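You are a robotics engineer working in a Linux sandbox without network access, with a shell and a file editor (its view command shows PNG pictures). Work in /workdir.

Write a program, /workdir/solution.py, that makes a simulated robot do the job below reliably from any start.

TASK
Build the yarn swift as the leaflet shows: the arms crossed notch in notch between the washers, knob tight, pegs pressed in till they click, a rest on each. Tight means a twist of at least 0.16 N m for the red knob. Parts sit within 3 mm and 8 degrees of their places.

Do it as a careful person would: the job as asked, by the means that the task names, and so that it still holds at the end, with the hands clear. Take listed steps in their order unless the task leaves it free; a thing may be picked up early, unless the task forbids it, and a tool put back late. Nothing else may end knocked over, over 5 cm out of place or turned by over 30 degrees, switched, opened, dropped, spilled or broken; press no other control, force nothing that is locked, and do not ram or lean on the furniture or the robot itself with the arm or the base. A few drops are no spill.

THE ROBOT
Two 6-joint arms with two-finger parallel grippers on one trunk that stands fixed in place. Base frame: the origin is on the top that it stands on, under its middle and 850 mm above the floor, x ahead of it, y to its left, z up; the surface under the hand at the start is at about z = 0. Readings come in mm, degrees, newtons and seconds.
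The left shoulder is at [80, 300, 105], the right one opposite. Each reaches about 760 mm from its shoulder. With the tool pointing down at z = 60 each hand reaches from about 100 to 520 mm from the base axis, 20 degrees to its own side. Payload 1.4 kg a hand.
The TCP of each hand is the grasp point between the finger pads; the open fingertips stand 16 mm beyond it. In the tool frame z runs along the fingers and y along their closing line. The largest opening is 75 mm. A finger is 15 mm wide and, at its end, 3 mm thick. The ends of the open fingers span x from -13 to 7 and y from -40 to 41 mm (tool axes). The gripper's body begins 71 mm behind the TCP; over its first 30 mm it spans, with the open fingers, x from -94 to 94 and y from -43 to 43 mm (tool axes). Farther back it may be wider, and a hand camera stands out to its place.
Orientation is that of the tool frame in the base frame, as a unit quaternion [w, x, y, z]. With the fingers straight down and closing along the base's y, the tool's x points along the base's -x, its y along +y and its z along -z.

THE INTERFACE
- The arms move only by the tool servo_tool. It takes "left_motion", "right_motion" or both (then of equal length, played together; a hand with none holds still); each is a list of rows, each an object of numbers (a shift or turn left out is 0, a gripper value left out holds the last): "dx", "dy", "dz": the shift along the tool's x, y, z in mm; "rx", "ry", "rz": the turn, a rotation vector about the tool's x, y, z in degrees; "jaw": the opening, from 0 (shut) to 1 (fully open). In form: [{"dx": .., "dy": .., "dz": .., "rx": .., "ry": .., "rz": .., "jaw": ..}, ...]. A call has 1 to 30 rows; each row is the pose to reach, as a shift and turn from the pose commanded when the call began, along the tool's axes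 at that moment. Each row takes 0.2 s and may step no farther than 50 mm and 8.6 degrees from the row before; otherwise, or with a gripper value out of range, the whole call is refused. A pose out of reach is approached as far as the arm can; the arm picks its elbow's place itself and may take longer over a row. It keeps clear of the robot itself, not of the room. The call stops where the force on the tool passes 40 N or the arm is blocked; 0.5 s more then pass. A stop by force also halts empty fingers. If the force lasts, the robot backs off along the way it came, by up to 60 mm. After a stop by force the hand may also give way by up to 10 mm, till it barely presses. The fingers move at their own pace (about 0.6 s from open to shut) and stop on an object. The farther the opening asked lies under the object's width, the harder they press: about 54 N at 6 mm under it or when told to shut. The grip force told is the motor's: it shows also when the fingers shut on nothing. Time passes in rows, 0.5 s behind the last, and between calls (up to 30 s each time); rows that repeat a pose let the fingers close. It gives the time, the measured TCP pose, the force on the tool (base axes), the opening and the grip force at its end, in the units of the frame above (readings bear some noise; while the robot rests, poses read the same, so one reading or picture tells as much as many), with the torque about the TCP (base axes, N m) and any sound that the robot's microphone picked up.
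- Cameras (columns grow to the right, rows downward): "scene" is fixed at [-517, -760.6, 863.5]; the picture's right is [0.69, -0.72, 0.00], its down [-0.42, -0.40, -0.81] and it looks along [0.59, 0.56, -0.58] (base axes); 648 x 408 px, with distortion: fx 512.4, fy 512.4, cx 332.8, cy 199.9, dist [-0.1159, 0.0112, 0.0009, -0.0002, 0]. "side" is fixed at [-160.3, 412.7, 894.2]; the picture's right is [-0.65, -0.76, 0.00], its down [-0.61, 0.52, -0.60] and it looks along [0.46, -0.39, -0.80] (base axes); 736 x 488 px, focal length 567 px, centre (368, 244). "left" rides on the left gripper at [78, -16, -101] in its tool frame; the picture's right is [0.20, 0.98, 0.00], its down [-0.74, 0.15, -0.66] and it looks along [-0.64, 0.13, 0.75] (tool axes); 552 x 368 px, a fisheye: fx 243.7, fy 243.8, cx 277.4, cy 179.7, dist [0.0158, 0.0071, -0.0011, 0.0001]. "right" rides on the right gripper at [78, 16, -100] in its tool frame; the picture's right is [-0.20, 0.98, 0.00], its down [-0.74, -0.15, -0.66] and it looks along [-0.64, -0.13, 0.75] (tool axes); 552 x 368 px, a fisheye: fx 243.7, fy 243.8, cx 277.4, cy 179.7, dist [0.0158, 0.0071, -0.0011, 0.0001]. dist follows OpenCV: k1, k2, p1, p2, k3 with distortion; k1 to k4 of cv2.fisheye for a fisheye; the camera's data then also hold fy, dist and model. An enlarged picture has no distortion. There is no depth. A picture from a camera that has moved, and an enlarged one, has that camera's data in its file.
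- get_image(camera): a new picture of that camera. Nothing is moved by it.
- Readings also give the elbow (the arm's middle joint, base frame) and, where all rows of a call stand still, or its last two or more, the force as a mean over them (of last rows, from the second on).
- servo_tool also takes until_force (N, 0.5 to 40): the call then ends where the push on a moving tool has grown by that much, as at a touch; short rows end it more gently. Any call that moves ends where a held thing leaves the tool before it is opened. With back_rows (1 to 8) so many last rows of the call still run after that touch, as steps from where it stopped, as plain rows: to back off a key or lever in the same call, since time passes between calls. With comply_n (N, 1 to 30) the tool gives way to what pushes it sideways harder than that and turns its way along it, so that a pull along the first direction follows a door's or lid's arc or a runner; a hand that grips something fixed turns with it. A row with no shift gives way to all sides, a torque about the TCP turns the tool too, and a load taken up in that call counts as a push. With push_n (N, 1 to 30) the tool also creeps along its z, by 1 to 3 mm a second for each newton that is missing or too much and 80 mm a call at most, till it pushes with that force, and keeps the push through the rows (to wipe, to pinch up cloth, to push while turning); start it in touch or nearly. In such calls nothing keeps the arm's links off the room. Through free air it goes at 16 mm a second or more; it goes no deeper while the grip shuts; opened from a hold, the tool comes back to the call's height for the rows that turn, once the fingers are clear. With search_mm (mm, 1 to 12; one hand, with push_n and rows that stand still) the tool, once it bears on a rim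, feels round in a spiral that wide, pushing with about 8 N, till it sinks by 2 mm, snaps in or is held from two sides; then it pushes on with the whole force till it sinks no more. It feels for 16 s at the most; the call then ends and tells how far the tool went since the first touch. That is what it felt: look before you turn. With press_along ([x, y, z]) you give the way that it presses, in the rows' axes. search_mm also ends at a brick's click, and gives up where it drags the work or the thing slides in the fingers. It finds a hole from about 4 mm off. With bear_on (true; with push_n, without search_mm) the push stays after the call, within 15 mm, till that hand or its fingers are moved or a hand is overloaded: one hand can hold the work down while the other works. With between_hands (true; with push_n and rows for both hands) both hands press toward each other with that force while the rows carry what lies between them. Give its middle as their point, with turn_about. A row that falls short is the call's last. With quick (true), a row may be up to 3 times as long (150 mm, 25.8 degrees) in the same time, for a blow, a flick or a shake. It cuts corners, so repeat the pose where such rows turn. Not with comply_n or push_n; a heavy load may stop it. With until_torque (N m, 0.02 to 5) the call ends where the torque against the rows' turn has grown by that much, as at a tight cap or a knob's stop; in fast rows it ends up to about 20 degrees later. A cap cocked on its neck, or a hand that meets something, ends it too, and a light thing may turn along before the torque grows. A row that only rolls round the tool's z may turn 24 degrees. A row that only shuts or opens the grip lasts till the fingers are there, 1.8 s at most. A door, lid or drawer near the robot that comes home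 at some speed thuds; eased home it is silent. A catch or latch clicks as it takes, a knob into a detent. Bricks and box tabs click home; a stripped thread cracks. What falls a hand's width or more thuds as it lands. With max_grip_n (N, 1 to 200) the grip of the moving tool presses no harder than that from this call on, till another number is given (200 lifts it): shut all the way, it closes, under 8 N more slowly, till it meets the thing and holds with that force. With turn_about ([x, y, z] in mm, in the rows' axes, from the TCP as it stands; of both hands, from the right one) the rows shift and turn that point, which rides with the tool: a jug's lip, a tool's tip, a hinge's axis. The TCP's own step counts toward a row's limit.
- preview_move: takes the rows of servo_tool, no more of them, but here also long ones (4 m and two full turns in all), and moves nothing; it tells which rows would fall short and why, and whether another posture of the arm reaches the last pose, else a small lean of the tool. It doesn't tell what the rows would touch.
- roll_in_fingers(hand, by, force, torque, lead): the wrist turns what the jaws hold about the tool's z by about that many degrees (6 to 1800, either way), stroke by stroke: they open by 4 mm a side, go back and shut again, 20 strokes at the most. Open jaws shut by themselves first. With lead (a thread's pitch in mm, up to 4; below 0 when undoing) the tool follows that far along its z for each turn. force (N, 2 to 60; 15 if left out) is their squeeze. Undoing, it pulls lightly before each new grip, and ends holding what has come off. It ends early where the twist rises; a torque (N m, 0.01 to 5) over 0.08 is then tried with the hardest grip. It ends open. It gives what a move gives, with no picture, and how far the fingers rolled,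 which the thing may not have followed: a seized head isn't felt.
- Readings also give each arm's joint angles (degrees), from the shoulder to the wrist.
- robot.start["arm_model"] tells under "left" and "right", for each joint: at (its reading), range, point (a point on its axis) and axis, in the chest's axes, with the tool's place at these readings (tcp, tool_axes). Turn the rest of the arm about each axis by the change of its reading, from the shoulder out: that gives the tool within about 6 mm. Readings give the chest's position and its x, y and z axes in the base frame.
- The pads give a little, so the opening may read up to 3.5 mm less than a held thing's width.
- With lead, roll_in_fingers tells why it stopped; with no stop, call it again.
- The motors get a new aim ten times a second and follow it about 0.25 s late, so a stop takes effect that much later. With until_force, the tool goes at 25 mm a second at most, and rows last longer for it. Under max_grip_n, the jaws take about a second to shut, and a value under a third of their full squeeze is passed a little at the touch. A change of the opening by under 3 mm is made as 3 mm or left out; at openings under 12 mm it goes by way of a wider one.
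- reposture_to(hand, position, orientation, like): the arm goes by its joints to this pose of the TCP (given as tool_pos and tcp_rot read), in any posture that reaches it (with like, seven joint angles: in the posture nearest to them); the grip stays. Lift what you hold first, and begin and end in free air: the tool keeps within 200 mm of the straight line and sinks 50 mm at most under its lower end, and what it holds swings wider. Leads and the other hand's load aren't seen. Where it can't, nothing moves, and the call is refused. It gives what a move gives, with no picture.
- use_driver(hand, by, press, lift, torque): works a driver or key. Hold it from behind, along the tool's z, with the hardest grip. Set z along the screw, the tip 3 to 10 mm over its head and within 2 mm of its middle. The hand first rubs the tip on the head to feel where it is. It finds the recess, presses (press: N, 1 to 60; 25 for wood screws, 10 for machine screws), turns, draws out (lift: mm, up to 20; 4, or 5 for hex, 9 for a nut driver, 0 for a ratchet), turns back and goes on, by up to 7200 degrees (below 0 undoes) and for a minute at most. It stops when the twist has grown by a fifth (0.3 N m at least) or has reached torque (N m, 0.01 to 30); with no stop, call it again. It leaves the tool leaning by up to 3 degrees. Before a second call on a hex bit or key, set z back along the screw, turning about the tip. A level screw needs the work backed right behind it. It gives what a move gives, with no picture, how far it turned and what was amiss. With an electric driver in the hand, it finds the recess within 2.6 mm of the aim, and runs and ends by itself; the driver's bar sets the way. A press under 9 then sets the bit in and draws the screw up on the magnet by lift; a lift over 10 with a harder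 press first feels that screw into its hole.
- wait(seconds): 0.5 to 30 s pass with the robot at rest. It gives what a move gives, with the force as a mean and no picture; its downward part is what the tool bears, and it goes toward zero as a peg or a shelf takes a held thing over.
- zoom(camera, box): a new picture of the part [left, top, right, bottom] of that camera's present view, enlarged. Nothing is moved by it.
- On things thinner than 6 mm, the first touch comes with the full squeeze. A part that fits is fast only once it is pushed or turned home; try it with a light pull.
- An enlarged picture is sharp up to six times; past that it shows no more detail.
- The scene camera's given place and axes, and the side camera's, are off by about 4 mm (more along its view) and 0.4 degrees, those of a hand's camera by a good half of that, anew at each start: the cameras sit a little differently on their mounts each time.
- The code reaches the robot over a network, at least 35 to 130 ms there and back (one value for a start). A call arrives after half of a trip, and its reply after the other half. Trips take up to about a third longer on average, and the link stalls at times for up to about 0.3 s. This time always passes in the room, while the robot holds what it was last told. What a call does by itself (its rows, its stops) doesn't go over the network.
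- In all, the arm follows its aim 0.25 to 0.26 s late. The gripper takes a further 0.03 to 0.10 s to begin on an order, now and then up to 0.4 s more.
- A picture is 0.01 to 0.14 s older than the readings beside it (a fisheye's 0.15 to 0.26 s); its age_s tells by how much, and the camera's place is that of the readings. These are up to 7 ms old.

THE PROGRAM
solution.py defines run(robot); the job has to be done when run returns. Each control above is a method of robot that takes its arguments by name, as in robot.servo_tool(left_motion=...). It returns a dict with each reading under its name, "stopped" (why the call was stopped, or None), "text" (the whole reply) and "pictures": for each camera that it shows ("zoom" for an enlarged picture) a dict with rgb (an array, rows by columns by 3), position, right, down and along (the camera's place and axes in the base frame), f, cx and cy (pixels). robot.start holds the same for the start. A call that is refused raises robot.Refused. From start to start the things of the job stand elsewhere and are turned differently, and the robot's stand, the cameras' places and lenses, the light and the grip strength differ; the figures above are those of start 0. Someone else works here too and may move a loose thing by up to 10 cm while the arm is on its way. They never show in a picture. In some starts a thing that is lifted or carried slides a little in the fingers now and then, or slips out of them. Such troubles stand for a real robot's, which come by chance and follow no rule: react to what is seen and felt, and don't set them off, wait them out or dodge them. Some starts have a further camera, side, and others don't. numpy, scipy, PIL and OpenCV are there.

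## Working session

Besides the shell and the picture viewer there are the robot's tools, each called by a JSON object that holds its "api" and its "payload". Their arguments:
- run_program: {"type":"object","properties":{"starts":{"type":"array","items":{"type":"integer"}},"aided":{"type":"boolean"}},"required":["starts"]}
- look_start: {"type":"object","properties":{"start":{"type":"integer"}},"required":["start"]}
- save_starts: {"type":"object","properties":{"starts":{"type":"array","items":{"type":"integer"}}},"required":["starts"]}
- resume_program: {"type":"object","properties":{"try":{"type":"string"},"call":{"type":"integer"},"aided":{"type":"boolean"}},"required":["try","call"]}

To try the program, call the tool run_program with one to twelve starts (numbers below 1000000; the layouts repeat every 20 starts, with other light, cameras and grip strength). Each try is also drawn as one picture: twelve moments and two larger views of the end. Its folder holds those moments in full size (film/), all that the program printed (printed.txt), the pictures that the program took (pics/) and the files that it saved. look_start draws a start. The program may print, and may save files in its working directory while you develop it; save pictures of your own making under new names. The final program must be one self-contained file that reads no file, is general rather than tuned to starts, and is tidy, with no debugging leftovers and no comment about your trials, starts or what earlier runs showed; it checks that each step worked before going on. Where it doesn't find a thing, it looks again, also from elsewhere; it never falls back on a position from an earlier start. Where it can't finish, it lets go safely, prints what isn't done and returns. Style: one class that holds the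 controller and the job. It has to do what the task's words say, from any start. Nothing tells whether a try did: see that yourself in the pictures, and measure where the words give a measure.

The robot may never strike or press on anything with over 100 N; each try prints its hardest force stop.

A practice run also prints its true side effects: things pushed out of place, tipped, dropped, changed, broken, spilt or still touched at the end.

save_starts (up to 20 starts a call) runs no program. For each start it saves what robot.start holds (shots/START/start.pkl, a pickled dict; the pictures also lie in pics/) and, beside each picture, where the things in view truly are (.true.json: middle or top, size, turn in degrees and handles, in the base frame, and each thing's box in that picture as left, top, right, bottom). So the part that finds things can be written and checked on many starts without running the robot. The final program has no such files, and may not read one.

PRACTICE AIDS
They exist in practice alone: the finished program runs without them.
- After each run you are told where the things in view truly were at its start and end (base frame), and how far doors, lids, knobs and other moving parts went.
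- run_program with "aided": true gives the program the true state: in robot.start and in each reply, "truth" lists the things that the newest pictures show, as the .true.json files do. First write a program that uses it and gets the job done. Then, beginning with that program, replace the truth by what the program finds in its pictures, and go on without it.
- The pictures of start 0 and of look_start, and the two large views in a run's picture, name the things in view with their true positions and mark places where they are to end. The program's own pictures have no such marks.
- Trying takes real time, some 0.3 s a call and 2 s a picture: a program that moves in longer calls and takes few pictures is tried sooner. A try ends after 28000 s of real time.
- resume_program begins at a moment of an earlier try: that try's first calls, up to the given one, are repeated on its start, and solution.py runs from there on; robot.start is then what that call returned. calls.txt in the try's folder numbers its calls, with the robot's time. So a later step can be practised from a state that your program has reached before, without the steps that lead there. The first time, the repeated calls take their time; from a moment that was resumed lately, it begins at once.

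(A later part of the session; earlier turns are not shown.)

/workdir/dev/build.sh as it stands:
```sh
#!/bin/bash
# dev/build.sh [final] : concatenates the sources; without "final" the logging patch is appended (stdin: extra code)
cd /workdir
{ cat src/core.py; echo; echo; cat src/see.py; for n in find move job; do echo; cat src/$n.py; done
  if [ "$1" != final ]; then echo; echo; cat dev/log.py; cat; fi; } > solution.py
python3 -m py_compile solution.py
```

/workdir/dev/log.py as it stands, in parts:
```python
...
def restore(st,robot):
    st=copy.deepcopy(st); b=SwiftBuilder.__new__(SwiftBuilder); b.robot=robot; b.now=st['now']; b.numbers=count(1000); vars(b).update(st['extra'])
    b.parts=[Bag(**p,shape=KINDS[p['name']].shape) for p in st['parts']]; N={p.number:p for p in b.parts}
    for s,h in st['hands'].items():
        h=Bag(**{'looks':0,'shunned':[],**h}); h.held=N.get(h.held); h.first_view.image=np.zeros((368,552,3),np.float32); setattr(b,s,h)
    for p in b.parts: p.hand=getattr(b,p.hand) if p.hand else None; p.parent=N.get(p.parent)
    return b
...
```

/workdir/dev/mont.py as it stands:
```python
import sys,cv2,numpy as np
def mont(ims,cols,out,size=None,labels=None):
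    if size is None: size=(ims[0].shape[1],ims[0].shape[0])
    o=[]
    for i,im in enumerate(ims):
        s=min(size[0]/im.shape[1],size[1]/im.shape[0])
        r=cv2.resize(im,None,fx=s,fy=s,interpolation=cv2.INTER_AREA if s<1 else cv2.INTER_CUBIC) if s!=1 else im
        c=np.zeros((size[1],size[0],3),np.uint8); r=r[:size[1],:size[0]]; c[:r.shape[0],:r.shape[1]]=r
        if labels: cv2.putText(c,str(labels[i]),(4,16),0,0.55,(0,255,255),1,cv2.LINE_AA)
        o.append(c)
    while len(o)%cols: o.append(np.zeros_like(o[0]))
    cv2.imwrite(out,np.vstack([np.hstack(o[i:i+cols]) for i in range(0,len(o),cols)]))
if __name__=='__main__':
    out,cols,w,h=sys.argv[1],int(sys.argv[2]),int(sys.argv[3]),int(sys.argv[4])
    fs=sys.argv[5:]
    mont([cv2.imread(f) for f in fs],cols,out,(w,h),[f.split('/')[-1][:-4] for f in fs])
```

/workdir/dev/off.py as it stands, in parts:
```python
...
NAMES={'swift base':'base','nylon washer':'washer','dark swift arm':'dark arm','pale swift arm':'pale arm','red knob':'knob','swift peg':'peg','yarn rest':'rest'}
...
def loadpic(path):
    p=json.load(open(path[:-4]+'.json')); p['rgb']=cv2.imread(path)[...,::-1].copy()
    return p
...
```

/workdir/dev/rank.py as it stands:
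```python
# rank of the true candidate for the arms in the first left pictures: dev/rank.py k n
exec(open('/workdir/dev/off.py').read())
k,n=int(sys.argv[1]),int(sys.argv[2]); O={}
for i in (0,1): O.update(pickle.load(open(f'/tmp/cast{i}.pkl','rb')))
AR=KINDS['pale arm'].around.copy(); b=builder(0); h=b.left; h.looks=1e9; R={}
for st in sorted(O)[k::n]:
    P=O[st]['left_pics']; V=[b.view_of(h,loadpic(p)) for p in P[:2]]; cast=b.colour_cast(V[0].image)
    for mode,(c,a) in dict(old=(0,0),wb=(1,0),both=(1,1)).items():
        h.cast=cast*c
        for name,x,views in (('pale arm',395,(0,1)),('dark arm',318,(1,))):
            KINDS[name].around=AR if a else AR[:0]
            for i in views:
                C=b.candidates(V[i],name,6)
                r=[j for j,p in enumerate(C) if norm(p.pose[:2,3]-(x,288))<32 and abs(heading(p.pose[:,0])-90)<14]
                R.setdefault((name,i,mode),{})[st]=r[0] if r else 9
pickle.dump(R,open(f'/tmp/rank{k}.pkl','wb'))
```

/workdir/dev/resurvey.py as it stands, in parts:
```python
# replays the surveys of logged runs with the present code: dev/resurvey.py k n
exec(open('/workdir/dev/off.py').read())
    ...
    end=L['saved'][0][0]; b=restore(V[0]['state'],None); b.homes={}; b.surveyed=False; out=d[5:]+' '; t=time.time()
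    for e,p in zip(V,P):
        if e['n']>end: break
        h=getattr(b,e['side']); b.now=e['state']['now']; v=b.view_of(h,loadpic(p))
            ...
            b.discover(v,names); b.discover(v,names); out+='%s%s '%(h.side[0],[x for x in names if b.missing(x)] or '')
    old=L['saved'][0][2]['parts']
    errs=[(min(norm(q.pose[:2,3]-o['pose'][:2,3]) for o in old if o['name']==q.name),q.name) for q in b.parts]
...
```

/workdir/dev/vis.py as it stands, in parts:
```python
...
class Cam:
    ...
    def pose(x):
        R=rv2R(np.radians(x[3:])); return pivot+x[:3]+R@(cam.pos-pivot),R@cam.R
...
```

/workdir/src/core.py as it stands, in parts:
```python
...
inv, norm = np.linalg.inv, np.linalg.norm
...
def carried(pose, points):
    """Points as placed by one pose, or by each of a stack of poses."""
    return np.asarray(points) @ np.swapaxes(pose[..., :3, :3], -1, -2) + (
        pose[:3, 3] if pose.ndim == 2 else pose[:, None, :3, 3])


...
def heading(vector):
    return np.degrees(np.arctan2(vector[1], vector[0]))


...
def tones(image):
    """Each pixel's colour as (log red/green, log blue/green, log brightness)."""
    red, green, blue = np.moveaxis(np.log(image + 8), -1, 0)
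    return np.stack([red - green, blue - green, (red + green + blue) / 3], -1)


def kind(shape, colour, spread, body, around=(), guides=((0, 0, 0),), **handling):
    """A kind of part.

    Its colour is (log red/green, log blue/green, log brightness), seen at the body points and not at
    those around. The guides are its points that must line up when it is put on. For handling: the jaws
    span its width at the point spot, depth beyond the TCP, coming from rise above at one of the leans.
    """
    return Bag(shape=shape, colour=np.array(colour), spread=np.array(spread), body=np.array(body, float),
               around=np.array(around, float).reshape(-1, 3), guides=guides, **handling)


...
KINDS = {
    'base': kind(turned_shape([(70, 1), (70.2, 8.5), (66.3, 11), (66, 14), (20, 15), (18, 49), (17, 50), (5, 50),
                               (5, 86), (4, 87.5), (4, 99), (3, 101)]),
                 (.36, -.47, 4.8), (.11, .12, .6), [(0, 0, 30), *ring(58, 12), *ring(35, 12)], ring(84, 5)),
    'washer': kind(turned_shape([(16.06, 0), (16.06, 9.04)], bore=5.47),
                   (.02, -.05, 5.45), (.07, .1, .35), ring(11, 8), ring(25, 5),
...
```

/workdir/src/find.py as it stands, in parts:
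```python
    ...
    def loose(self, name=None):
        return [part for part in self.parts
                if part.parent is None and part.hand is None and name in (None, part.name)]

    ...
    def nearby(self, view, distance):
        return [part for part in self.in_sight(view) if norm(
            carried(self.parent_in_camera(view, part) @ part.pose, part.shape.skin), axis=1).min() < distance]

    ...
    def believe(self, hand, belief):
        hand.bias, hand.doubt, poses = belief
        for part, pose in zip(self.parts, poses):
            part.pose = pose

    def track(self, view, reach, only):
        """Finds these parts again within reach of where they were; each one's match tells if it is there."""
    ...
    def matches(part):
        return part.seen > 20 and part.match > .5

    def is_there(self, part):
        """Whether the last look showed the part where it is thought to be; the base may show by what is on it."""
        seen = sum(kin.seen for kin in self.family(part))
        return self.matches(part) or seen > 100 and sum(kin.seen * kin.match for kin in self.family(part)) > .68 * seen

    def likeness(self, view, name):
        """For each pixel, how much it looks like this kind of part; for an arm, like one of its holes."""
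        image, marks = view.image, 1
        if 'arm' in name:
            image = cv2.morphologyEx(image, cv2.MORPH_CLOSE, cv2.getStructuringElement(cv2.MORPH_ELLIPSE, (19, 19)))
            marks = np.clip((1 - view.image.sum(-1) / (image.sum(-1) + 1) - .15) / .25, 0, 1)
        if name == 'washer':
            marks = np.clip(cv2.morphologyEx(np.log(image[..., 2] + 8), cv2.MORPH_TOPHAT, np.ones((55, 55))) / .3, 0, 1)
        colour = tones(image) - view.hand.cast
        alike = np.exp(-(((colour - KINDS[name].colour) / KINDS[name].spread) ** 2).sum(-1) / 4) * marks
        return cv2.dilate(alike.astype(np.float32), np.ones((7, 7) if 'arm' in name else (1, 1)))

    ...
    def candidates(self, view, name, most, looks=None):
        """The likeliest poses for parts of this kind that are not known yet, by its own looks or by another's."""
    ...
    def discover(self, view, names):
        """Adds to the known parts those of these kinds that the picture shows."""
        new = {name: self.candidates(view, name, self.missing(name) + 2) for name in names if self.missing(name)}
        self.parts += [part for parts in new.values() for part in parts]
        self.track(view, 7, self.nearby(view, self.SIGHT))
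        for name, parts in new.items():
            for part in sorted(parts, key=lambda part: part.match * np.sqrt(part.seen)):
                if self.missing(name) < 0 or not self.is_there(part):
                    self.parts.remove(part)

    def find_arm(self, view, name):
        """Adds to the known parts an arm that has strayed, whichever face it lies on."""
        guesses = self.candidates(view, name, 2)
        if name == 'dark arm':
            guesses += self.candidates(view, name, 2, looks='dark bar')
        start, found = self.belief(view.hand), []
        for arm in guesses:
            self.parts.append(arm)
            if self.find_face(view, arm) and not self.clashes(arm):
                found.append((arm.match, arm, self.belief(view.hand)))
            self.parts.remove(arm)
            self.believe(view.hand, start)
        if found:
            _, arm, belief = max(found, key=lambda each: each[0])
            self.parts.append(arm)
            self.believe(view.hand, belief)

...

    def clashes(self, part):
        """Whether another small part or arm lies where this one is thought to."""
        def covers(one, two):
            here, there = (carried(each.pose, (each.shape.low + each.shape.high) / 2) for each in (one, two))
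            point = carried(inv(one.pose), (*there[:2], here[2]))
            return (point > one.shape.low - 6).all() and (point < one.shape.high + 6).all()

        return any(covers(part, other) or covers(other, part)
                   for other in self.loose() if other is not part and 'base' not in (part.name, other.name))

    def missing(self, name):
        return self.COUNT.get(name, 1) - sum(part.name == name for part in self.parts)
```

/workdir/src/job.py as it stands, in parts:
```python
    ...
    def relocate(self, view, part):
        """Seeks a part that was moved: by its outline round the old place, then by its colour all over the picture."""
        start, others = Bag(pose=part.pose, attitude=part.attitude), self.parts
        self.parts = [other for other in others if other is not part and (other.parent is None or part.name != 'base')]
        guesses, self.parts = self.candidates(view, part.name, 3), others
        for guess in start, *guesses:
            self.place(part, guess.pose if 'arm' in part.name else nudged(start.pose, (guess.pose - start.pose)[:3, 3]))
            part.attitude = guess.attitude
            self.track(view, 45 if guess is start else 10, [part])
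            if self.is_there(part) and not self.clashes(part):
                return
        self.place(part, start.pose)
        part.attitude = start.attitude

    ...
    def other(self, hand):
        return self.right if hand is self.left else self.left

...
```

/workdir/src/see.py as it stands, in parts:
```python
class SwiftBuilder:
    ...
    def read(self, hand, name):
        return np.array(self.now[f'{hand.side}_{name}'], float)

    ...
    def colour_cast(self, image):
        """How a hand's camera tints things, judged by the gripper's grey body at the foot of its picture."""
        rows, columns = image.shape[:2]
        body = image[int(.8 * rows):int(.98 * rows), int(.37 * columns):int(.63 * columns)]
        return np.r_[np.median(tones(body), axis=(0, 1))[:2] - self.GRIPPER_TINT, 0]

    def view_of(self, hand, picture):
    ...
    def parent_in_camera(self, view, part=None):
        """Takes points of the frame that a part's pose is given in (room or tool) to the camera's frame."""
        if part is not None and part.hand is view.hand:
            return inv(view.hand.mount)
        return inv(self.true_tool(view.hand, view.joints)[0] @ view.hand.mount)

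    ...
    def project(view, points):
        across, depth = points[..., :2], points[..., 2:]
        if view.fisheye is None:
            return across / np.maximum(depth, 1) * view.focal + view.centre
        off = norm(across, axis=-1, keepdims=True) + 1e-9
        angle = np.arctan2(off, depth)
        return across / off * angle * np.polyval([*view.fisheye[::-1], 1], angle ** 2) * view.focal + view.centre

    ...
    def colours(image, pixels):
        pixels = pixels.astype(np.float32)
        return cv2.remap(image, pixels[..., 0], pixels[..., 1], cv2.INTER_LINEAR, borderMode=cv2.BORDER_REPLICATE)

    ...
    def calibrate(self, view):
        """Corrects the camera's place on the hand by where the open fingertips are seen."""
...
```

```bash
cd /workdir && python3 - <<'E'
def sub(p,old,new):
    s=open(p).read(); assert s.count(old)==1,(p,old); open(p,'w').write(s.replace(old,new))
sub('src/core.py','''    Its colour is (log red/green, log blue/green, log brightness), seen at the body points and not at
    those around. The guides are its points that must line up when it is put on. For handling: the jaws
    span its width at the point spot, depth beyond the TCP, coming from rise above at one of the leans.
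''','''    Its colour, as tones gives it, is seen at the body points and not at those around; for an arm these are
    its holes and the wood between them. The guides are its points that must line up when it is put on. For
    handling: the jaws span its width at the point spot, depth beyond the TCP, coming from rise above at one
    of the leans.
''')
sub('src/find.py','''        guesses = self.candidates(view, name, 2)
''','''        guesses = self.candidates(view, name, 3)
''')
sub('src/find.py','''            self.parts.append(arm)
            self.believe(view.hand, belief)
''','''            self.parts.append(arm)
            self.believe(view.hand, belief)
            self.homes.setdefault(name, arm.pose)
''')
sub('dev/resurvey.py','''    for e,p in zip(V,P):
''','''    for h in (b.left,b.right): h.cast=b.colour_cast(cv2.GaussianBlur(loadpic([a for a in A if a.endswith('000_%s.png'%h.side)][0])['rgb'].astype(np.float32),(0,0),.7))
    for e,p in zip(V,P):
''')
E
time (for k in 0 1; do OMP_NUM_THREADS=1 timeout 560 python3 dev/resurvey.py $k 2 > /tmp/rs$k.txt 2>&1 & done; wait); cat /tmp/rs0.txt /tmp/rs1.txt | cut -c1-170
```

```text
Traceback (most recent call last):
  File "/workdir/dev/resurvey.py", line 21, in <module>
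    errs=[(min(norm(q.pose[:2,3]-o['pose'][:2,3]) for o in old if o['name']==q.name),q.name) for q in b.parts]
           ~~~^^^^^^^^^^^^^^^^^^^^^^^^^^^^^^^^^^^^^^^^^^^^^^^^^^^^^^^^^^^^^^^^^^^^^^
ValueError: min() iterable argument is empty
029_start22 first:p l['base'] l['base'] l r  n 14 14 worst 0.6 pale arm 7s
029_start28 first:dp l r  n 14 14 worst 1.9 rest 4s
029_start30 first:dp l['base'] l['base'] l r  n 14 14 worst 9.2 peg 5s
029_start32 first:dp l r  n 14 14 worst 1.9 base 4s
029_start35 first:dp l['base'] l['base'] l r['peg'] r  n 14 14 worst 64.8 peg 6s
031_start42 first:p l r  n 14 14 worst 5.4 peg 6s
031_start45 first:p l['base'] l['base'] l['base'] l r  n 14 14 worst 1.0 washer 7s
031_start47 first:dp l r  n 14 14 worst 1.7 peg 4s
031_start56 first:dp l l l r  n 14 14 worst 26.8 base 5s
031_start58 first:dp l['washer', 'base'] l['washer', 'base'] l['washer'] l['washer'] l['washer'] l['washer'] l['washer'] r r  n 13 13 worst 16.9 pale arm 9s
033_start63 first:dp l r['peg'] r  n 14 14 worst 1.7 peg 7s
033_start68 first:dp l['base'] l['base'] l r  n 14 14 worst 3.5 pale arm 6s
033_start70 first:dp l['base'] l['base'] l r r  n 14 14 worst 7.5 peg 6s
033_start72 first:p l r['peg'] r['peg']  n 13 14 worst 0.6 base 7s
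033_start75 first:dp l['base'] l['base'] l r r  n 14 14 worst 10.4 peg 6s
real	1m29.327s
user	1m34.019s
sys	0m0.908s
```

{"api": "save_starts", "payload": {"starts": [500,501,502,503,504,505,506,507,508,509,510,511,512,513,514,515,516,517,518,519]}}

```text
shots/500: start.pkl, pics/000_scene.true.json, pics/000_right.true.json, pics/000_left.true.json, pics/000_side.true.json
shots/501: start.pkl, pics/000_scene.true.json, pics/000_right.true.json, pics/000_left.true.json, pics/000_side.true.json
shots/502: start.pkl, pics/000_scene.true.json, pics/000_right.true.json, pics/000_left.true.json, pics/000_side.true.json
shots/503: start.pkl, pics/000_scene.true.json, pics/000_right.true.json, pics/000_left.true.json, pics/000_side.true.json
shots/504: start.pkl, pics/000_scene.true.json, pics/000_right.true.json, pics/000_left.true.json, pics/000_side.true.json
shots/505: start.pkl, pics/000_scene.true.json, pics/000_right.true.json, pics/000_left.true.json, pics/000_side.true.json
shots/506: start.pkl, pics/000_scene.true.json, pics/000_right.true.json, pics/000_left.true.json, pics/000_side.true.json
shots/507: start.pkl, pics/000_scene.true.json, pics/000_right.true.json, pics/000_left.true.json, pics/000_side.true.json
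shots/508: start.pkl, pics/000_scene.true.json, pics/000_right.true.json, pics/000_left.true.json, pics/000_side.true.json
shots/509: start.pkl, pics/000_scene.true.json, pics/000_right.true.json, pics/000_left.true.json, pics/000_side.true.json
shots/510: start.pkl, pics/000_scene.true.json, pics/000_right.true.json, pics/000_left.true.json, pics/000_side.true.json
shots/511: start.pkl, pics/000_scene.true.json, pics/000_right.true.json, pics/000_left.true.json, pics/000_side.true.json
shots/512: start.pkl, pics/000_scene.true.json, pics/000_right.true.json, pics/000_left.true.json, pics/000_side.true.json
shots/513: start.pkl, pics/000_scene.true.json, pics/000_right.true.json, pics/000_left.true.json, pics/000_side.true.json
shots/514: start.pkl, pics/000_scene.true.json, pics/000_right.true.json, pics/000_left.true.json, pics/000_side.true.json
shots/515: start.pkl, pics/000_scene.true.json, pics/000_right.true.json, pics/000_left.true.json, pics/000_side.true.json
shots/516: start.pkl, pics/000_scene.true.json, pics/000_right.true.json, pics/000_left.true.json, pics/000_side.true.json
shots/517: start.pkl, pics/000_scene.true.json, pics/000_right.true.json, pics/000_left.true.json, pics/000_side.true.json
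shots/518: start.pkl, pics/000_scene.true.json, pics/000_right.true.json, pics/000_left.true.json, pics/000_side.true.json
shots/519: start.pkl, pics/000_scene.true.json, pics/000_right.true.json, pics/000_left.true.json, pics/000_side.true.json
```

```bash
cd /workdir && sed -i "s/errs=\[(min(norm(q.pose\[:2,3\]-o\['pose'\]\[:2,3\]) for o in old if o\['name'\]==q.name),q.name)/errs=[(min([norm(q.pose[:2,3]-o['pose'][:2,3]) for o in old if o['name']==q.name],default=-1),q.name)/; s/    for h in (b.left,b.right): h.cast=/    for h in (b.left,b.right)*hasattr(b,'colour_cast'): h.cast=/" dev/resurvey.py
(OMP_NUM_THREADS=1 timeout 560 python3 dev/resurvey.py 0 1 > /tmp/rs0.txt 2>&1 &  SRC=dev/bak046 OMP_NUM_THREADS=1 timeout 560 python3 dev/resurvey.py 0 1 > /tmp/rs1.txt 2>&1; wait); wc -l /tmp/rs?.txt; python3 - <<'E'
A,B=[[' '.join(l.split()[:-1]) for l in open(f'/tmp/rs{k}.txt')] for k in (0,1)]
for a,b in zip(A,B):
    if a.split('worst')[0]!=b.split('worst')[0] or abs(float(a.split('worst')[1].split()[0])-float(b.split('worst')[1].split()[0]))>3 or float(a.split('worst')[1].split()[0])>20: print('new',a[:150]); print('old',b[:150])
E
```

```text
  31 /tmp/rs0.txt
  31 /tmp/rs1.txt
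  62 total
new 029_start20 first:dp l l l l l l l r n 14 13 worst 5.5 dark arm
old 029_start20 first: l['pale arm', 'base'] l['pale arm', 'base'] l['pale arm', 'base'] l['pale arm', 'base'] l['pale arm', 'base'] l['pale arm', 'base']
new 029_start23 first:dp l l l r n 14 14 worst 11.1 peg
old 029_start23 first:d l['pale arm'] l['pale arm'] l r n 14 14 worst 3.0 washer
new 029_start28 first:dp l r n 14 14 worst 1.9 rest
old 029_start28 first:dp l r['peg'] n 13 14 worst 9.2 peg
new 029_start29 first:dp l r n 14 14 worst 10.4 peg
old 029_start29 first:dp l r n 14 14 worst 1.7 base
new 029_start30 first:dp l['base'] l['base'] l r n 14 14 worst 9.2 peg
old 029_start30 first:p l['base'] l['base'] l r n 14 14 worst 5.2 peg
new 029_start31 first:dp l l r n 14 14 worst 9.6 peg
old 029_start31 first: l['pale arm'] l r n 14 14 worst 11.4 base
new 029_start32 first:dp l r n 14 14 worst 1.9 base
old 029_start32 first:p l r n 14 14 worst 0.2 washer
new 029_start33 first:dp l r['peg'] r n 14 14 worst 21.3 peg
old 029_start33 first:p l r['peg'] r n 14 14 worst 0.7 washer
new 029_start35 first:dp l['base'] l['base'] l r['peg'] r n 14 14 worst 64.8 peg
old 029_start35 first:d l['base'] l['base'] l r['peg'] r n 14 14 worst 1.6 pale arm
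new 031_start41 first:dp l l r n 14 14 worst 2.2 washer
old 031_start41 first: l['pale arm', 'base'] l['base'] r n 14 14 worst 0.7 knob
new 031_start42 first:p l r n 14 14 worst 5.4 peg
old 031_start42 first:p l r n 14 14 worst 1.3 pale arm
new 031_start44 first:dp l l r n 14 14 worst 4.6 peg
old 031_start44 first:d l['pale arm'] l r n 14 14 worst 0.5 base
new 031_start45 first:p l['base'] l['base'] l['base'] l r n 14 14 worst 1.0 washer
old 031_start45 first:dp l['base'] l['base'] l['base'] l r n 14 14 worst 0.6 knob
new 031_start46 first:dp l r['peg'] r n 14 14 worst 64.6 peg
old 031_start46 first:dp l r['peg'] r n 14 14 worst 64.4 peg
new 031_start47 first:dp l r n 14 14 worst 1.7 peg
old 031_start47 first:p l r n 14 14 worst 9.8 peg
new 031_start54 first:dp l l r n 14 14 worst 2.6 base
old 031_start54 first:d l['pale arm'] l r n 14 14 worst 0.3 knob
new 031_start56 first:dp l l l r n 14 14 worst 26.8 base
old 031_start56 first:d l['pale arm', 'base'] l['base'] l r n 14 14 worst 2.0 pale arm
new 031_start57 first:p l l r n 14 14 worst 1.7 base
old 031_start57 first: l['pale arm'] l r['peg'] n 13 14 worst 1.7 rest
new 031_start58 first:dp l['washer', 'base'] l['washer', 'base'] l['washer'] l['washer'] l['washer'] l['washer'] l['washer'] r r n 13 13 worst 16.9 pale a
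old 031_start58 first:dp l['washer', 'base'] l['washer', 'base'] l['washer'] l['washer'] l['washer'] l['washer'] l['washer'] r['peg'] r n 13 13 worst 16.0
new 033_start60 first:dp l r['peg'] r['peg'] n 12 14 worst 9.4 pale arm
old 033_start60 first:p l r['peg'] r['peg'] n 13 14 worst 9.5 pale arm
new 033_start63 first:dp l r['peg'] r n 14 14 worst 1.7 peg
old 033_start63 first:dp l r r n 14 14 worst 1.0 rest
new 033_start66 first:dp l r l n 14 14 worst 10.3 peg
old 033_start66 first:dp l r l n 14 14 worst 13.6 peg
new 033_start68 first:dp l['base'] l['base'] l r n 14 14 worst 3.5 pale arm
old 033_start68 first: l['pale arm', 'base'] l['base'] l r n 14 14 worst 0.3 knob
new 033_start69 first:dp l r n 14 14 worst 7.2 peg
old 033_start69 first:dp l r n 14 14 worst 0.2 base
new 033_start70 first:dp l['base'] l['base'] l r r n 14 14 worst 7.5 peg
old 033_start70 first:p l['base'] l['base'] l r r n 14 14 worst 2.2 peg
new 033_start72 first:p l r['peg'] r['peg'] n 13 14 worst 0.6 base
old 033_start72 first:p l r r n 14 14 worst 12.1 knob
new 033_start73 first:dp l r r n 14 14 worst 75.5 dark arm
old 033_start73 first:p l r r n 14 14 worst 1.6 base
new 033_start75 first:dp l['base'] l['base'] l r r n 14 14 worst 10.4 peg
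old 033_start75 first:p l['base'] l['base'] l r r n 14 14 worst 1.5 pale arm
new 044_start117 first:dp l r['peg'] n 13 14 worst 8.4 peg
old 044_start117 first:p l r n 14 14 worst 8.0 peg
```

```bash
cd /workdir && python3 - <<'E'
s=open('dev/resurvey.py').read()
i=s.index("    old=L['saved']")
s=s[:i]+'''    T={}
    for e in V:
        if e['n']<=end:
            for o in e['truth'] or []:
                if o['name'] in NAMES: T[NAMES[o['name']],round(o['centre'][0]/8),round(o['centre'][1]/8)]=np.array(o['centre'][:2])
    errs=[(min([norm(q.pose[:2,3]-c) for k_,c in T.items() if k_[0]==q.name],default=-1),q.name) for q in b.parts]
    dup=[q.name for q in b.parts if b.clashes(q)]
    print(out[:110],'n',len(b.parts),'dup',dup,'worst %.1f %s'%max(errs),flush=True)
'''
open('dev/resurvey.py','w').write(s)
E
(OMP_NUM_THREADS=1 timeout 560 python3 dev/resurvey.py 0 1 > /tmp/rs0.txt 2>&1 &  SRC=dev/bak046 OMP_NUM_THREADS=1 timeout 560 python3 dev/resurvey.py 0 1 > /tmp/rs1.txt 2>&1; wait); python3 - <<'E'
A,B=[[l.strip() for l in open(f'/tmp/rs{k}.txt')] for k in (0,1)]
for a,b in zip(A,B): print(a.split()[0],a[a.index(' n '):].ljust(52),'| old',b[b.index(' n '):])
E
```

```text
029_start20  n 14 dup ['peg', 'peg'] worst 24.1 peg              | old  n 13 dup ['peg', 'peg'] worst 24.4 peg
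029_start22  n 14 dup ['peg', 'peg', 'peg', 'peg'] worst 10.6 peg | old  n 14 dup ['peg', 'peg', 'peg', 'peg'] worst 10.5 peg
029_start23  n 14 dup ['peg', 'peg', 'peg', 'peg'] worst 13.1 peg | old  n 14 dup ['peg', 'peg', 'peg', 'peg'] worst 10.6 base
029_start28  n 14 dup ['peg', 'peg', 'peg', 'peg'] worst 12.3 rest | old  n 13 dup ['peg', 'peg'] worst 15.4 peg
029_start29  n 14 dup ['peg', 'peg', 'peg', 'peg'] worst 15.3 peg | old  n 14 dup ['peg', 'peg', 'peg', 'peg'] worst 14.2 rest
029_start30  n 14 dup ['peg', 'peg'] worst 19.5 peg              | old  n 14 dup ['peg', 'peg', 'peg'] worst 11.9 peg
029_start31  n 14 dup ['peg', 'peg'] worst 22.0 rest             | old  n 14 dup ['peg', 'peg'] worst 22.9 rest
029_start32  n 14 dup ['peg', 'peg', 'peg', 'peg'] worst 10.8 rest | old  n 14 dup ['peg', 'peg', 'peg', 'peg'] worst 10.9 rest
029_start33  n 14 dup ['peg', 'peg'] worst 22.3 peg              | old  n 14 dup ['peg', 'peg'] worst 22.2 peg
029_start35  n 14 dup ['peg', 'peg'] worst 11.9 rest             | old  n 14 dup ['peg', 'peg'] worst 11.0 peg
031_start41  n 14 dup ['peg', 'peg'] worst 18.3 peg              | old  n 14 dup ['peg', 'peg'] worst 18.2 peg
031_start42  n 14 dup ['peg', 'peg', 'peg', 'peg'] worst 8.9 base | old  n 14 dup ['peg', 'peg', 'peg', 'peg'] worst 8.4 base
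031_start44  n 14 dup ['peg', 'peg', 'peg', 'peg'] worst 8.6 peg | old  n 14 dup ['peg', 'peg', 'peg', 'peg'] worst 12.9 peg
031_start45  n 14 dup ['peg', 'peg', 'peg', 'peg'] worst 12.7 peg | old  n 14 dup ['peg', 'peg', 'peg', 'peg'] worst 12.7 peg
031_start46  n 14 dup [] worst 5.0 base                          | old  n 14 dup [] worst 6.8 base
031_start47  n 14 dup ['peg', 'peg', 'peg', 'peg'] worst 9.3 base | old  n 14 dup ['peg', 'peg', 'peg', 'peg'] worst 11.8 peg
031_start54  n 14 dup ['peg', 'peg', 'peg', 'peg'] worst 11.1 rest | old  n 14 dup ['peg', 'peg', 'peg'] worst 10.3 rest
031_start56  n 14 dup ['peg', 'peg', 'peg', 'peg'] worst 25.7 base | old  n 14 dup ['peg', 'peg', 'peg', 'peg'] worst 9.0 washer
031_start57  n 14 dup ['peg', 'peg', 'peg', 'peg'] worst 10.6 peg | old  n 13 dup ['peg', 'peg'] worst 10.1 peg
031_start58  n 13 dup ['peg', 'peg', 'peg'] worst 13.2 pale arm  | old  n 13 dup [] worst 12.1 pale arm
033_start60  n 12 dup [] worst 9.3 knob                          | old  n 13 dup ['peg', 'peg'] worst 13.7 peg
033_start63  n 14 dup ['peg', 'peg', 'peg', 'peg'] worst 10.1 base | old  n 14 dup ['peg', 'peg'] worst 10.0 base
033_start66  n 14 dup ['peg', 'peg', 'peg', 'peg'] worst 11.3 peg | old  n 14 dup ['peg', 'peg', 'peg', 'peg'] worst 14.3 peg
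033_start68  n 14 dup ['peg', 'peg', 'peg', 'peg'] worst 12.3 peg | old  n 14 dup ['peg', 'peg', 'peg', 'peg'] worst 15.5 peg
033_start69  n 14 dup ['peg', 'peg', 'peg', 'peg'] worst 14.8 rest | old  n 14 dup ['peg', 'peg', 'peg', 'peg'] worst 15.0 peg
033_start70  n 14 dup ['peg', 'peg', 'peg'] worst 12.4 dark arm  | old  n 14 dup ['peg', 'peg', 'peg', 'peg'] worst 9.8 dark arm
033_start71  n 14 dup ['peg', 'peg', 'peg', 'peg'] worst 21.8 rest | old  n 14 dup ['peg', 'peg', 'peg', 'peg'] worst 22.0 rest
033_start72  n 13 dup ['peg', 'peg'] worst 11.6 rest             | old  n 14 dup ['peg', 'peg', 'peg', 'peg'] worst 14.6 knob
033_start73  n 14 dup ['dark arm', 'pale arm', 'peg', 'peg', 'peg'] worst 74.8 dark arm | old  n 14 dup ['peg', 'peg', 'peg'] worst 14.1 peg
033_start75  n 14 dup ['peg', 'peg', 'peg'] worst 9.7 base       | old  n 14 dup ['peg', 'peg', 'peg', 'peg'] worst 10.3 base
044_start117  n 13 dup ['peg', 'peg'] worst 9.4 peg               | old  n 14 dup ['peg', 'peg', 'peg'] worst 18.0 peg
```

```bash
cd /workdir && grep -n "def turned_shape" -A20 src/core.py; cat > /tmp/c4.py <<'E'
exec(open('/workdir/dev/off.py').read())
d='runs/033_start73'; L=pickle.load(open(d+'/log.pkl','rb')); V=L['views']; A=sorted(glob.glob(d+'/pics/*.png'),key=lambda p:int(os.path.basename(p).split('_')[0])); P=A[-len(V):]
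b=restore(V[0]['state'],None); b.homes={}; h=b.left; b.now=V[0]['state']['now']; v=b.view_of(h,loadpic(P[0])); b.calibrate(v); h.looks=1e9
f=b.view_of(h,loadpic(d+'/pics/000_left.png')); h.cast=b.colour_cast(f.image); print('cast',h.cast)
for n in('dark arm','pale arm'): print(n,[(p.pose[:2,3],round(heading(p.pose[:,0]))) for p in b.candidates(f,n,3)])
b.discover(f,['dark arm','pale arm'])
for p in b.parts:
    pts=carried(b.parent_in_camera(f)@p.pose,[(x,0,18) for x in(-80,-50,50,80)])
    print(p.name,p.pose[:3,3],p.match,tones(np.median(b.colours(f.image,b.project(f,pts)[None])[0],0)))
print([(o['name'],o['centre']) for o in V[0]['truth'] if 'arm' in o['name']])
for k in KINDS.values():
    if k.shape: print(k.shape.low,k.shape.high)
E
python3 /tmp/c4.py
```

```text
83:def turned_shape(profile, bore=0, slack=.15):
84-    """A round part, given by (radius, height) corners from its foot up; its edges lie within slack of that."""
85-    radii, heights = np.array(profile, float).T
86-    rims = profile + [(bore, 0), (bore, heights[-1])] * bool(bore)
87-
88-    def inside(p):
89-        return np.hypot(p[..., 0], p[..., 1]) < np.interp(p[..., 2], heights, radii) - .25
90-
91-    wide, edges = radii.max(), np.vstack([circle(r, z) for r, z in rims])
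92-    skin = [circle(np.interp(z, heights, radii), z)[::6, :3] for z in np.arange(0, heights[-1], 6)]
93-    return Bag(edges=edges, skin=np.vstack([edges[::4, :3], *skin]), profile=profile, inside=inside, slack=slack,
94-               low=np.array([-wide, -wide, 0]), high=np.array([wide, wide, heights[-1]]))
95-
96-
97-def arm_shape(notch_up):
98-    """A swift arm along x, with its notch, its bore and its two peg holes."""
99-    side = [(-130, 0), (130, 0), (130, 18), (15.4, 18), (15.4, 8.85), (-15.4, 8.85), (-15.4, 18), (-130, 18)]
100-    holes = [(5.5, 0, 0), (5.5, 8.85, 0)] + [(4.2, z, x) for z in (0, 18) for x in (-112, 112)]
101-    edges = [circle(*hole) for hole in holes]
102-    for (x0, z0), (x1, z1) in zip(side, side[1:] + side[:1]):
103-        edges += [segment((x0, y, z0), (x1, y, z1), 2.5) for y in (-15, 15)]
cast [-0.01  0.05  0.  ]
dark arm [(array([417., 342.]), 148), (array([426., 360.]), 158), (array([399., 288.]), 88)]
pale arm [(array([396., 285.]), 86), (array([450., 234.]), 102), (array([474.,  72.]), 122)]
dark arm [393.46 284.86   7.96] 0.72 [ 0.17 -0.24  4.95]
pale arm [393.48 285.45   8.04] 0.7524752475247525 [ 0.16 -0.24  4.95]
[('dark swift arm', [320.0, 285.0, 17.0]), ('pale swift arm', [395.0, 285.0, 17.0]), ('arm board', [305.0, 285.0, 4.0])]
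[-70.2 -70.2   0. ] [ 70.2  70.2 101. ]
[-16.06 -16.06   0.  ] [16.06 16.06  9.04]
[-130  -15    0] [130  15  18]
[-130  -15    0] [130  15  18]
[-14.7 -14.7   0. ] [14.7  14.7  23.15]
[-7. -7.  0.] [ 7.  7. 99.]
[-19. -19.   0.] [19. 19. 16.]
```

```bash
cd /workdir && cat > /tmp/c5.py <<'E'
exec(open('/workdir/dev/off.py').read())
for d in ('runs/033_start73','runs/031_start42','runs/029_start35','runs/033_start68'):
    L=pickle.load(open(d+'/log.pkl','rb')); b=restore(L['saved'][0][2],None)
    print(d,[(tuple(p.pose[:3,3].round(0).tolist()),bool(b.clashes(p))) for p in b.loose('peg')])
E
python3 /tmp/c5.py
```

```text
runs/033_start73 [((346.0, -297.0, 17.0), False), ((341.0, -362.0, 17.0), True), ((341.0, -362.0, 17.0), True), ((331.0, -358.0, 17.0), True)]
runs/031_start42 [((346.0, -293.0, 17.0), True), ((343.0, -358.0, 17.0), True), ((343.0, -358.0, 17.0), True), ((340.0, -293.0, 17.0), True)]
runs/029_start35 [((350.0, -289.0, 17.0), False), ((349.0, -351.0, 17.0), True), ((343.0, -347.0, 17.0), True), ((357.0, -420.0, 17.0), False)]
runs/033_start68 [((346.0, -298.0, 17.0), True), ((340.0, -362.0, 17.0), True), ((335.0, -296.0, 17.0), True), ((330.0, -358.0, 17.0), True)]
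```

```bash
cd /workdir && python3 - <<'E'
def sub(p,old,new):
    s=open(p).read(); assert s.count(old)==1,(p,old); open(p,'w').write(s.replace(old,new))
sub('src/find.py','''        colour = tones(image) - view.hand.cast
        alike = np.exp(-(((colour - KINDS[name].colour) / KINDS[name].spread) ** 2).sum(-1) / 4) * marks
''','''        colour, rivals = tones(image) - view.hand.cast, ('dark arm', 'pale arm') if 'arm' in name else (name,)
        off = {each: (((colour - KINDS[each].colour) / KINDS[each].spread) ** 2).sum(-1) for each in rivals}
        alike = np.exp(-off[name] / 4) * marks * (off[name] == np.min([*off.values()], 0))
''')
sub('src/find.py','''        new = {name: self.candidates(view, name, self.missing(name) + 2) for name in names if self.missing(name)}
        self.parts += [part for parts in new.values() for part in parts]
        self.track(view, 7, self.nearby(view, self.SIGHT))
        for name, parts in new.items():
            for part in sorted(parts, key=lambda part: part.match * np.sqrt(part.seen)):
                if self.missing(name) < 0 or not self.is_there(part):
                    self.parts.remove(part)
''','''        new = [part for name in names if self.missing(name)
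               for part in self.candidates(view, name, self.missing(name) + 2)]
        self.parts += new
        self.track(view, 7, self.nearby(view, self.SIGHT))
        faults = (lambda part: not self.is_there(part),
                  lambda part: self.clashes(part, [other for other in self.loose()
                                                   if other.name == part.name or self.matches(other)]),
                  lambda part: self.missing(part.name) < 0)
        for fault, part in product(faults, sorted(new, key=lambda part: part.match * np.sqrt(part.seen))):
            if part in self.parts and fault(part):
                self.parts.remove(part)
''')
sub('src/find.py','''    def clashes(self, part):
        """Whether another small part or arm lies where this one is thought to."""
''','''    def clashes(self, part, others):
        """Whether another small part or arm, out of these, lies where this one is thought to."""
''')
sub('src/find.py','''            return (point > one.shape.low - 6).all() and (point < one.shape.high + 6).all()
''','''            within = (point > one.shape.low - 6).all() and (point < one.shape.high + 6).all()
            return within or norm((here - there)[:2]) < 25
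''')
sub('src/find.py','''                   for other in self.loose() if other is not part and 'base' not in (part.name, other.name))
''','''                   for other in others if other is not part and 'base' not in (part.name, other.name))
''')
sub('src/find.py','and not self.clashes(arm):','and not self.clashes(arm, self.loose()):')
sub('src/job.py','and not self.clashes(part):','and not self.clashes(part, self.loose()):')
sub('dev/resurvey.py','b.clashes(q)','b.clashes(q,b.loose())')
E
(for k in 0 1; do OMP_NUM_THREADS=1 timeout 560 python3 dev/resurvey.py $k 2 > /tmp/rs$k.txt 2>&1 & done; wait); cat /tmp/rs0.txt /tmp/rs1.txt | sort | sed "s/'//g; s/ arm//g" | cut -c1-135; grep -n "STOP" -B2 -A8 dev/log.py | head -50
```

```text
029_start20 first:dp l l l l l l l r[peg]  n 12 dup [] worst 15.1 peg
029_start22 first:p l[base] l[base] l r[peg]  n 12 dup [] worst 10.5 peg
029_start23 first:dp l l l r[peg]  n 13 dup [] worst 13.6 peg
029_start28 first:dp l r[peg]  n 12 dup [] worst 12.7 peg
029_start29 first:dp l r[peg]  n 12 dup [] worst 15.0 peg
029_start30 first:dp l[base] l[base] l r[peg]  n 12 dup [] worst 10.2 knob
029_start31 first:dp l l r[peg]  n 13 dup [] worst 22.4 rest
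029_start32 first:dp l r[peg]  n 12 dup [] worst 11.5 rest
029_start33 first:dp l r[peg] r  n 14 dup [] worst 14.1 base
029_start35 first:dp l[base] l[base] l r[peg] r  n 14 dup [] worst 13.4 rest
031_start41 first:dp l l r[peg]  n 12 dup [] worst 6.4 pale
031_start42 first:p l r[peg]  n 13 dup [] worst 32.9 peg
031_start44 first:dp l l r[peg]  n 12 dup [] worst 5.8 rest
031_start45 first:dp l[base] l[base] l[base] l r[peg]  n 12 dup [] worst 11.1 rest
031_start46 first:dp l r[peg] r  n 14 dup [] worst 4.7 knob
031_start47 first:p l r[peg]  n 12 dup [] worst 10.9 base
031_start54 first:dp l l r[peg]  n 12 dup [] worst 10.9 rest
031_start56 first:dp l l l r[peg]  n 12 dup [] worst 25.6 base
031_start57 first:dp l l r[peg]  n 12 dup [] worst 10.4 peg
031_start58 first:dp l[washer, base] l[washer, base] l[washer] l[washer] l[washer] l[washer] l n 13 dup [] worst 12.5 pale
033_start60 first:dp l r[peg] r[peg]  n 12 dup [] worst 9.7 knob
033_start63 first:dp l r[peg] r  n 14 dup [] worst 12.9 peg
033_start66 first:dp l r[peg] l  n 12 dup [] worst 18.3 peg
033_start68 first:dp l[base] l[base] l r[peg]  n 12 dup [] worst 11.9 rest
033_start69 first:dp l r[peg]  n 12 dup [] worst 14.1 rest
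033_start70 first:dp l[base] l[base] l r[peg] r  n 14 dup [] worst 12.5 dark
033_start71 first:dp l r[peg]  n 13 dup [] worst 22.0 rest
033_start72 first:dp l r[peg] r[peg]  n 12 dup [] worst 10.9 rest
033_start73 first:dp l r[peg] r[peg]  n 12 dup [] worst 14.7 base
033_start75 first:dp l[base] l[base] l r[peg] r[peg]  n 12 dup [] worst 9.7 base
044_start117 first:dp l r[peg]  n 12 dup [] worst 9.5 peg
2-import pickle, traceback, time, base64, zlib, copy
3-NAMES={'swift base':'base','nylon washer':'washer','dark swift arm':'dark arm','pale swift arm':'pale arm','red knob':'knob','swift peg':'peg','yarn rest':'rest'}
4:LOG=[]; VIEWS=[]; STOP=[None]; RESUME=[None]; SAVED={}
5-np.set_printoptions(precision=1,suppress=True,linewidth=200)
6-def say(*a): LOG.append(' '.join(str(x) for x in a))
7-class Spy:
8-    def __init__(s,r): s.r=r; s.start=r.start; s.Refused=r.Refused; s.n=0; s.truth=r.start.get('truth') or []
9-    def __getattr__(s,k):
10-        def f(**kw):
11-            out=getattr(s.r,k)(**kw); s.n+=1
12-            if out.get('truth') and out.get('pictures'): s.truth=out['truth']
--
67-def before_do(b,step):
68-    k=len(SAVED); SAVED[k]=(b.robot.n,step,state(b)); say('STEP',k,step,'call',b.robot.n,'left',len(b.remaining()),'t',b.now['t'])
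69:    if STOP[0]==14-len(b.remaining()): raise KeyboardInterrupt
70-wrap('do',None,before_do)
71-def run(robot):
72-    spy=Spy(robot); t0=time.time()
73-    try:
74-        if RESUME[0]:
75-            k,n,st=min(pickle.loads(zlib.decompress(base64.b64decode(RESUME[0]))),key=lambda r:abs(r[2]['now']['t']-robot.start.get('t',r[2]['now']['t']))); b=restore(st,spy); spy.n=n
76-            SAVED.update({i:None for i in range(k)})
77-            b.survey=lambda:None; b.tight=getattr(b,'tight',k>5); b.build()
```

```bash
cd /workdir && echo 'STOP[0]=0' | dev/build.sh
```

```text
(no output)
```

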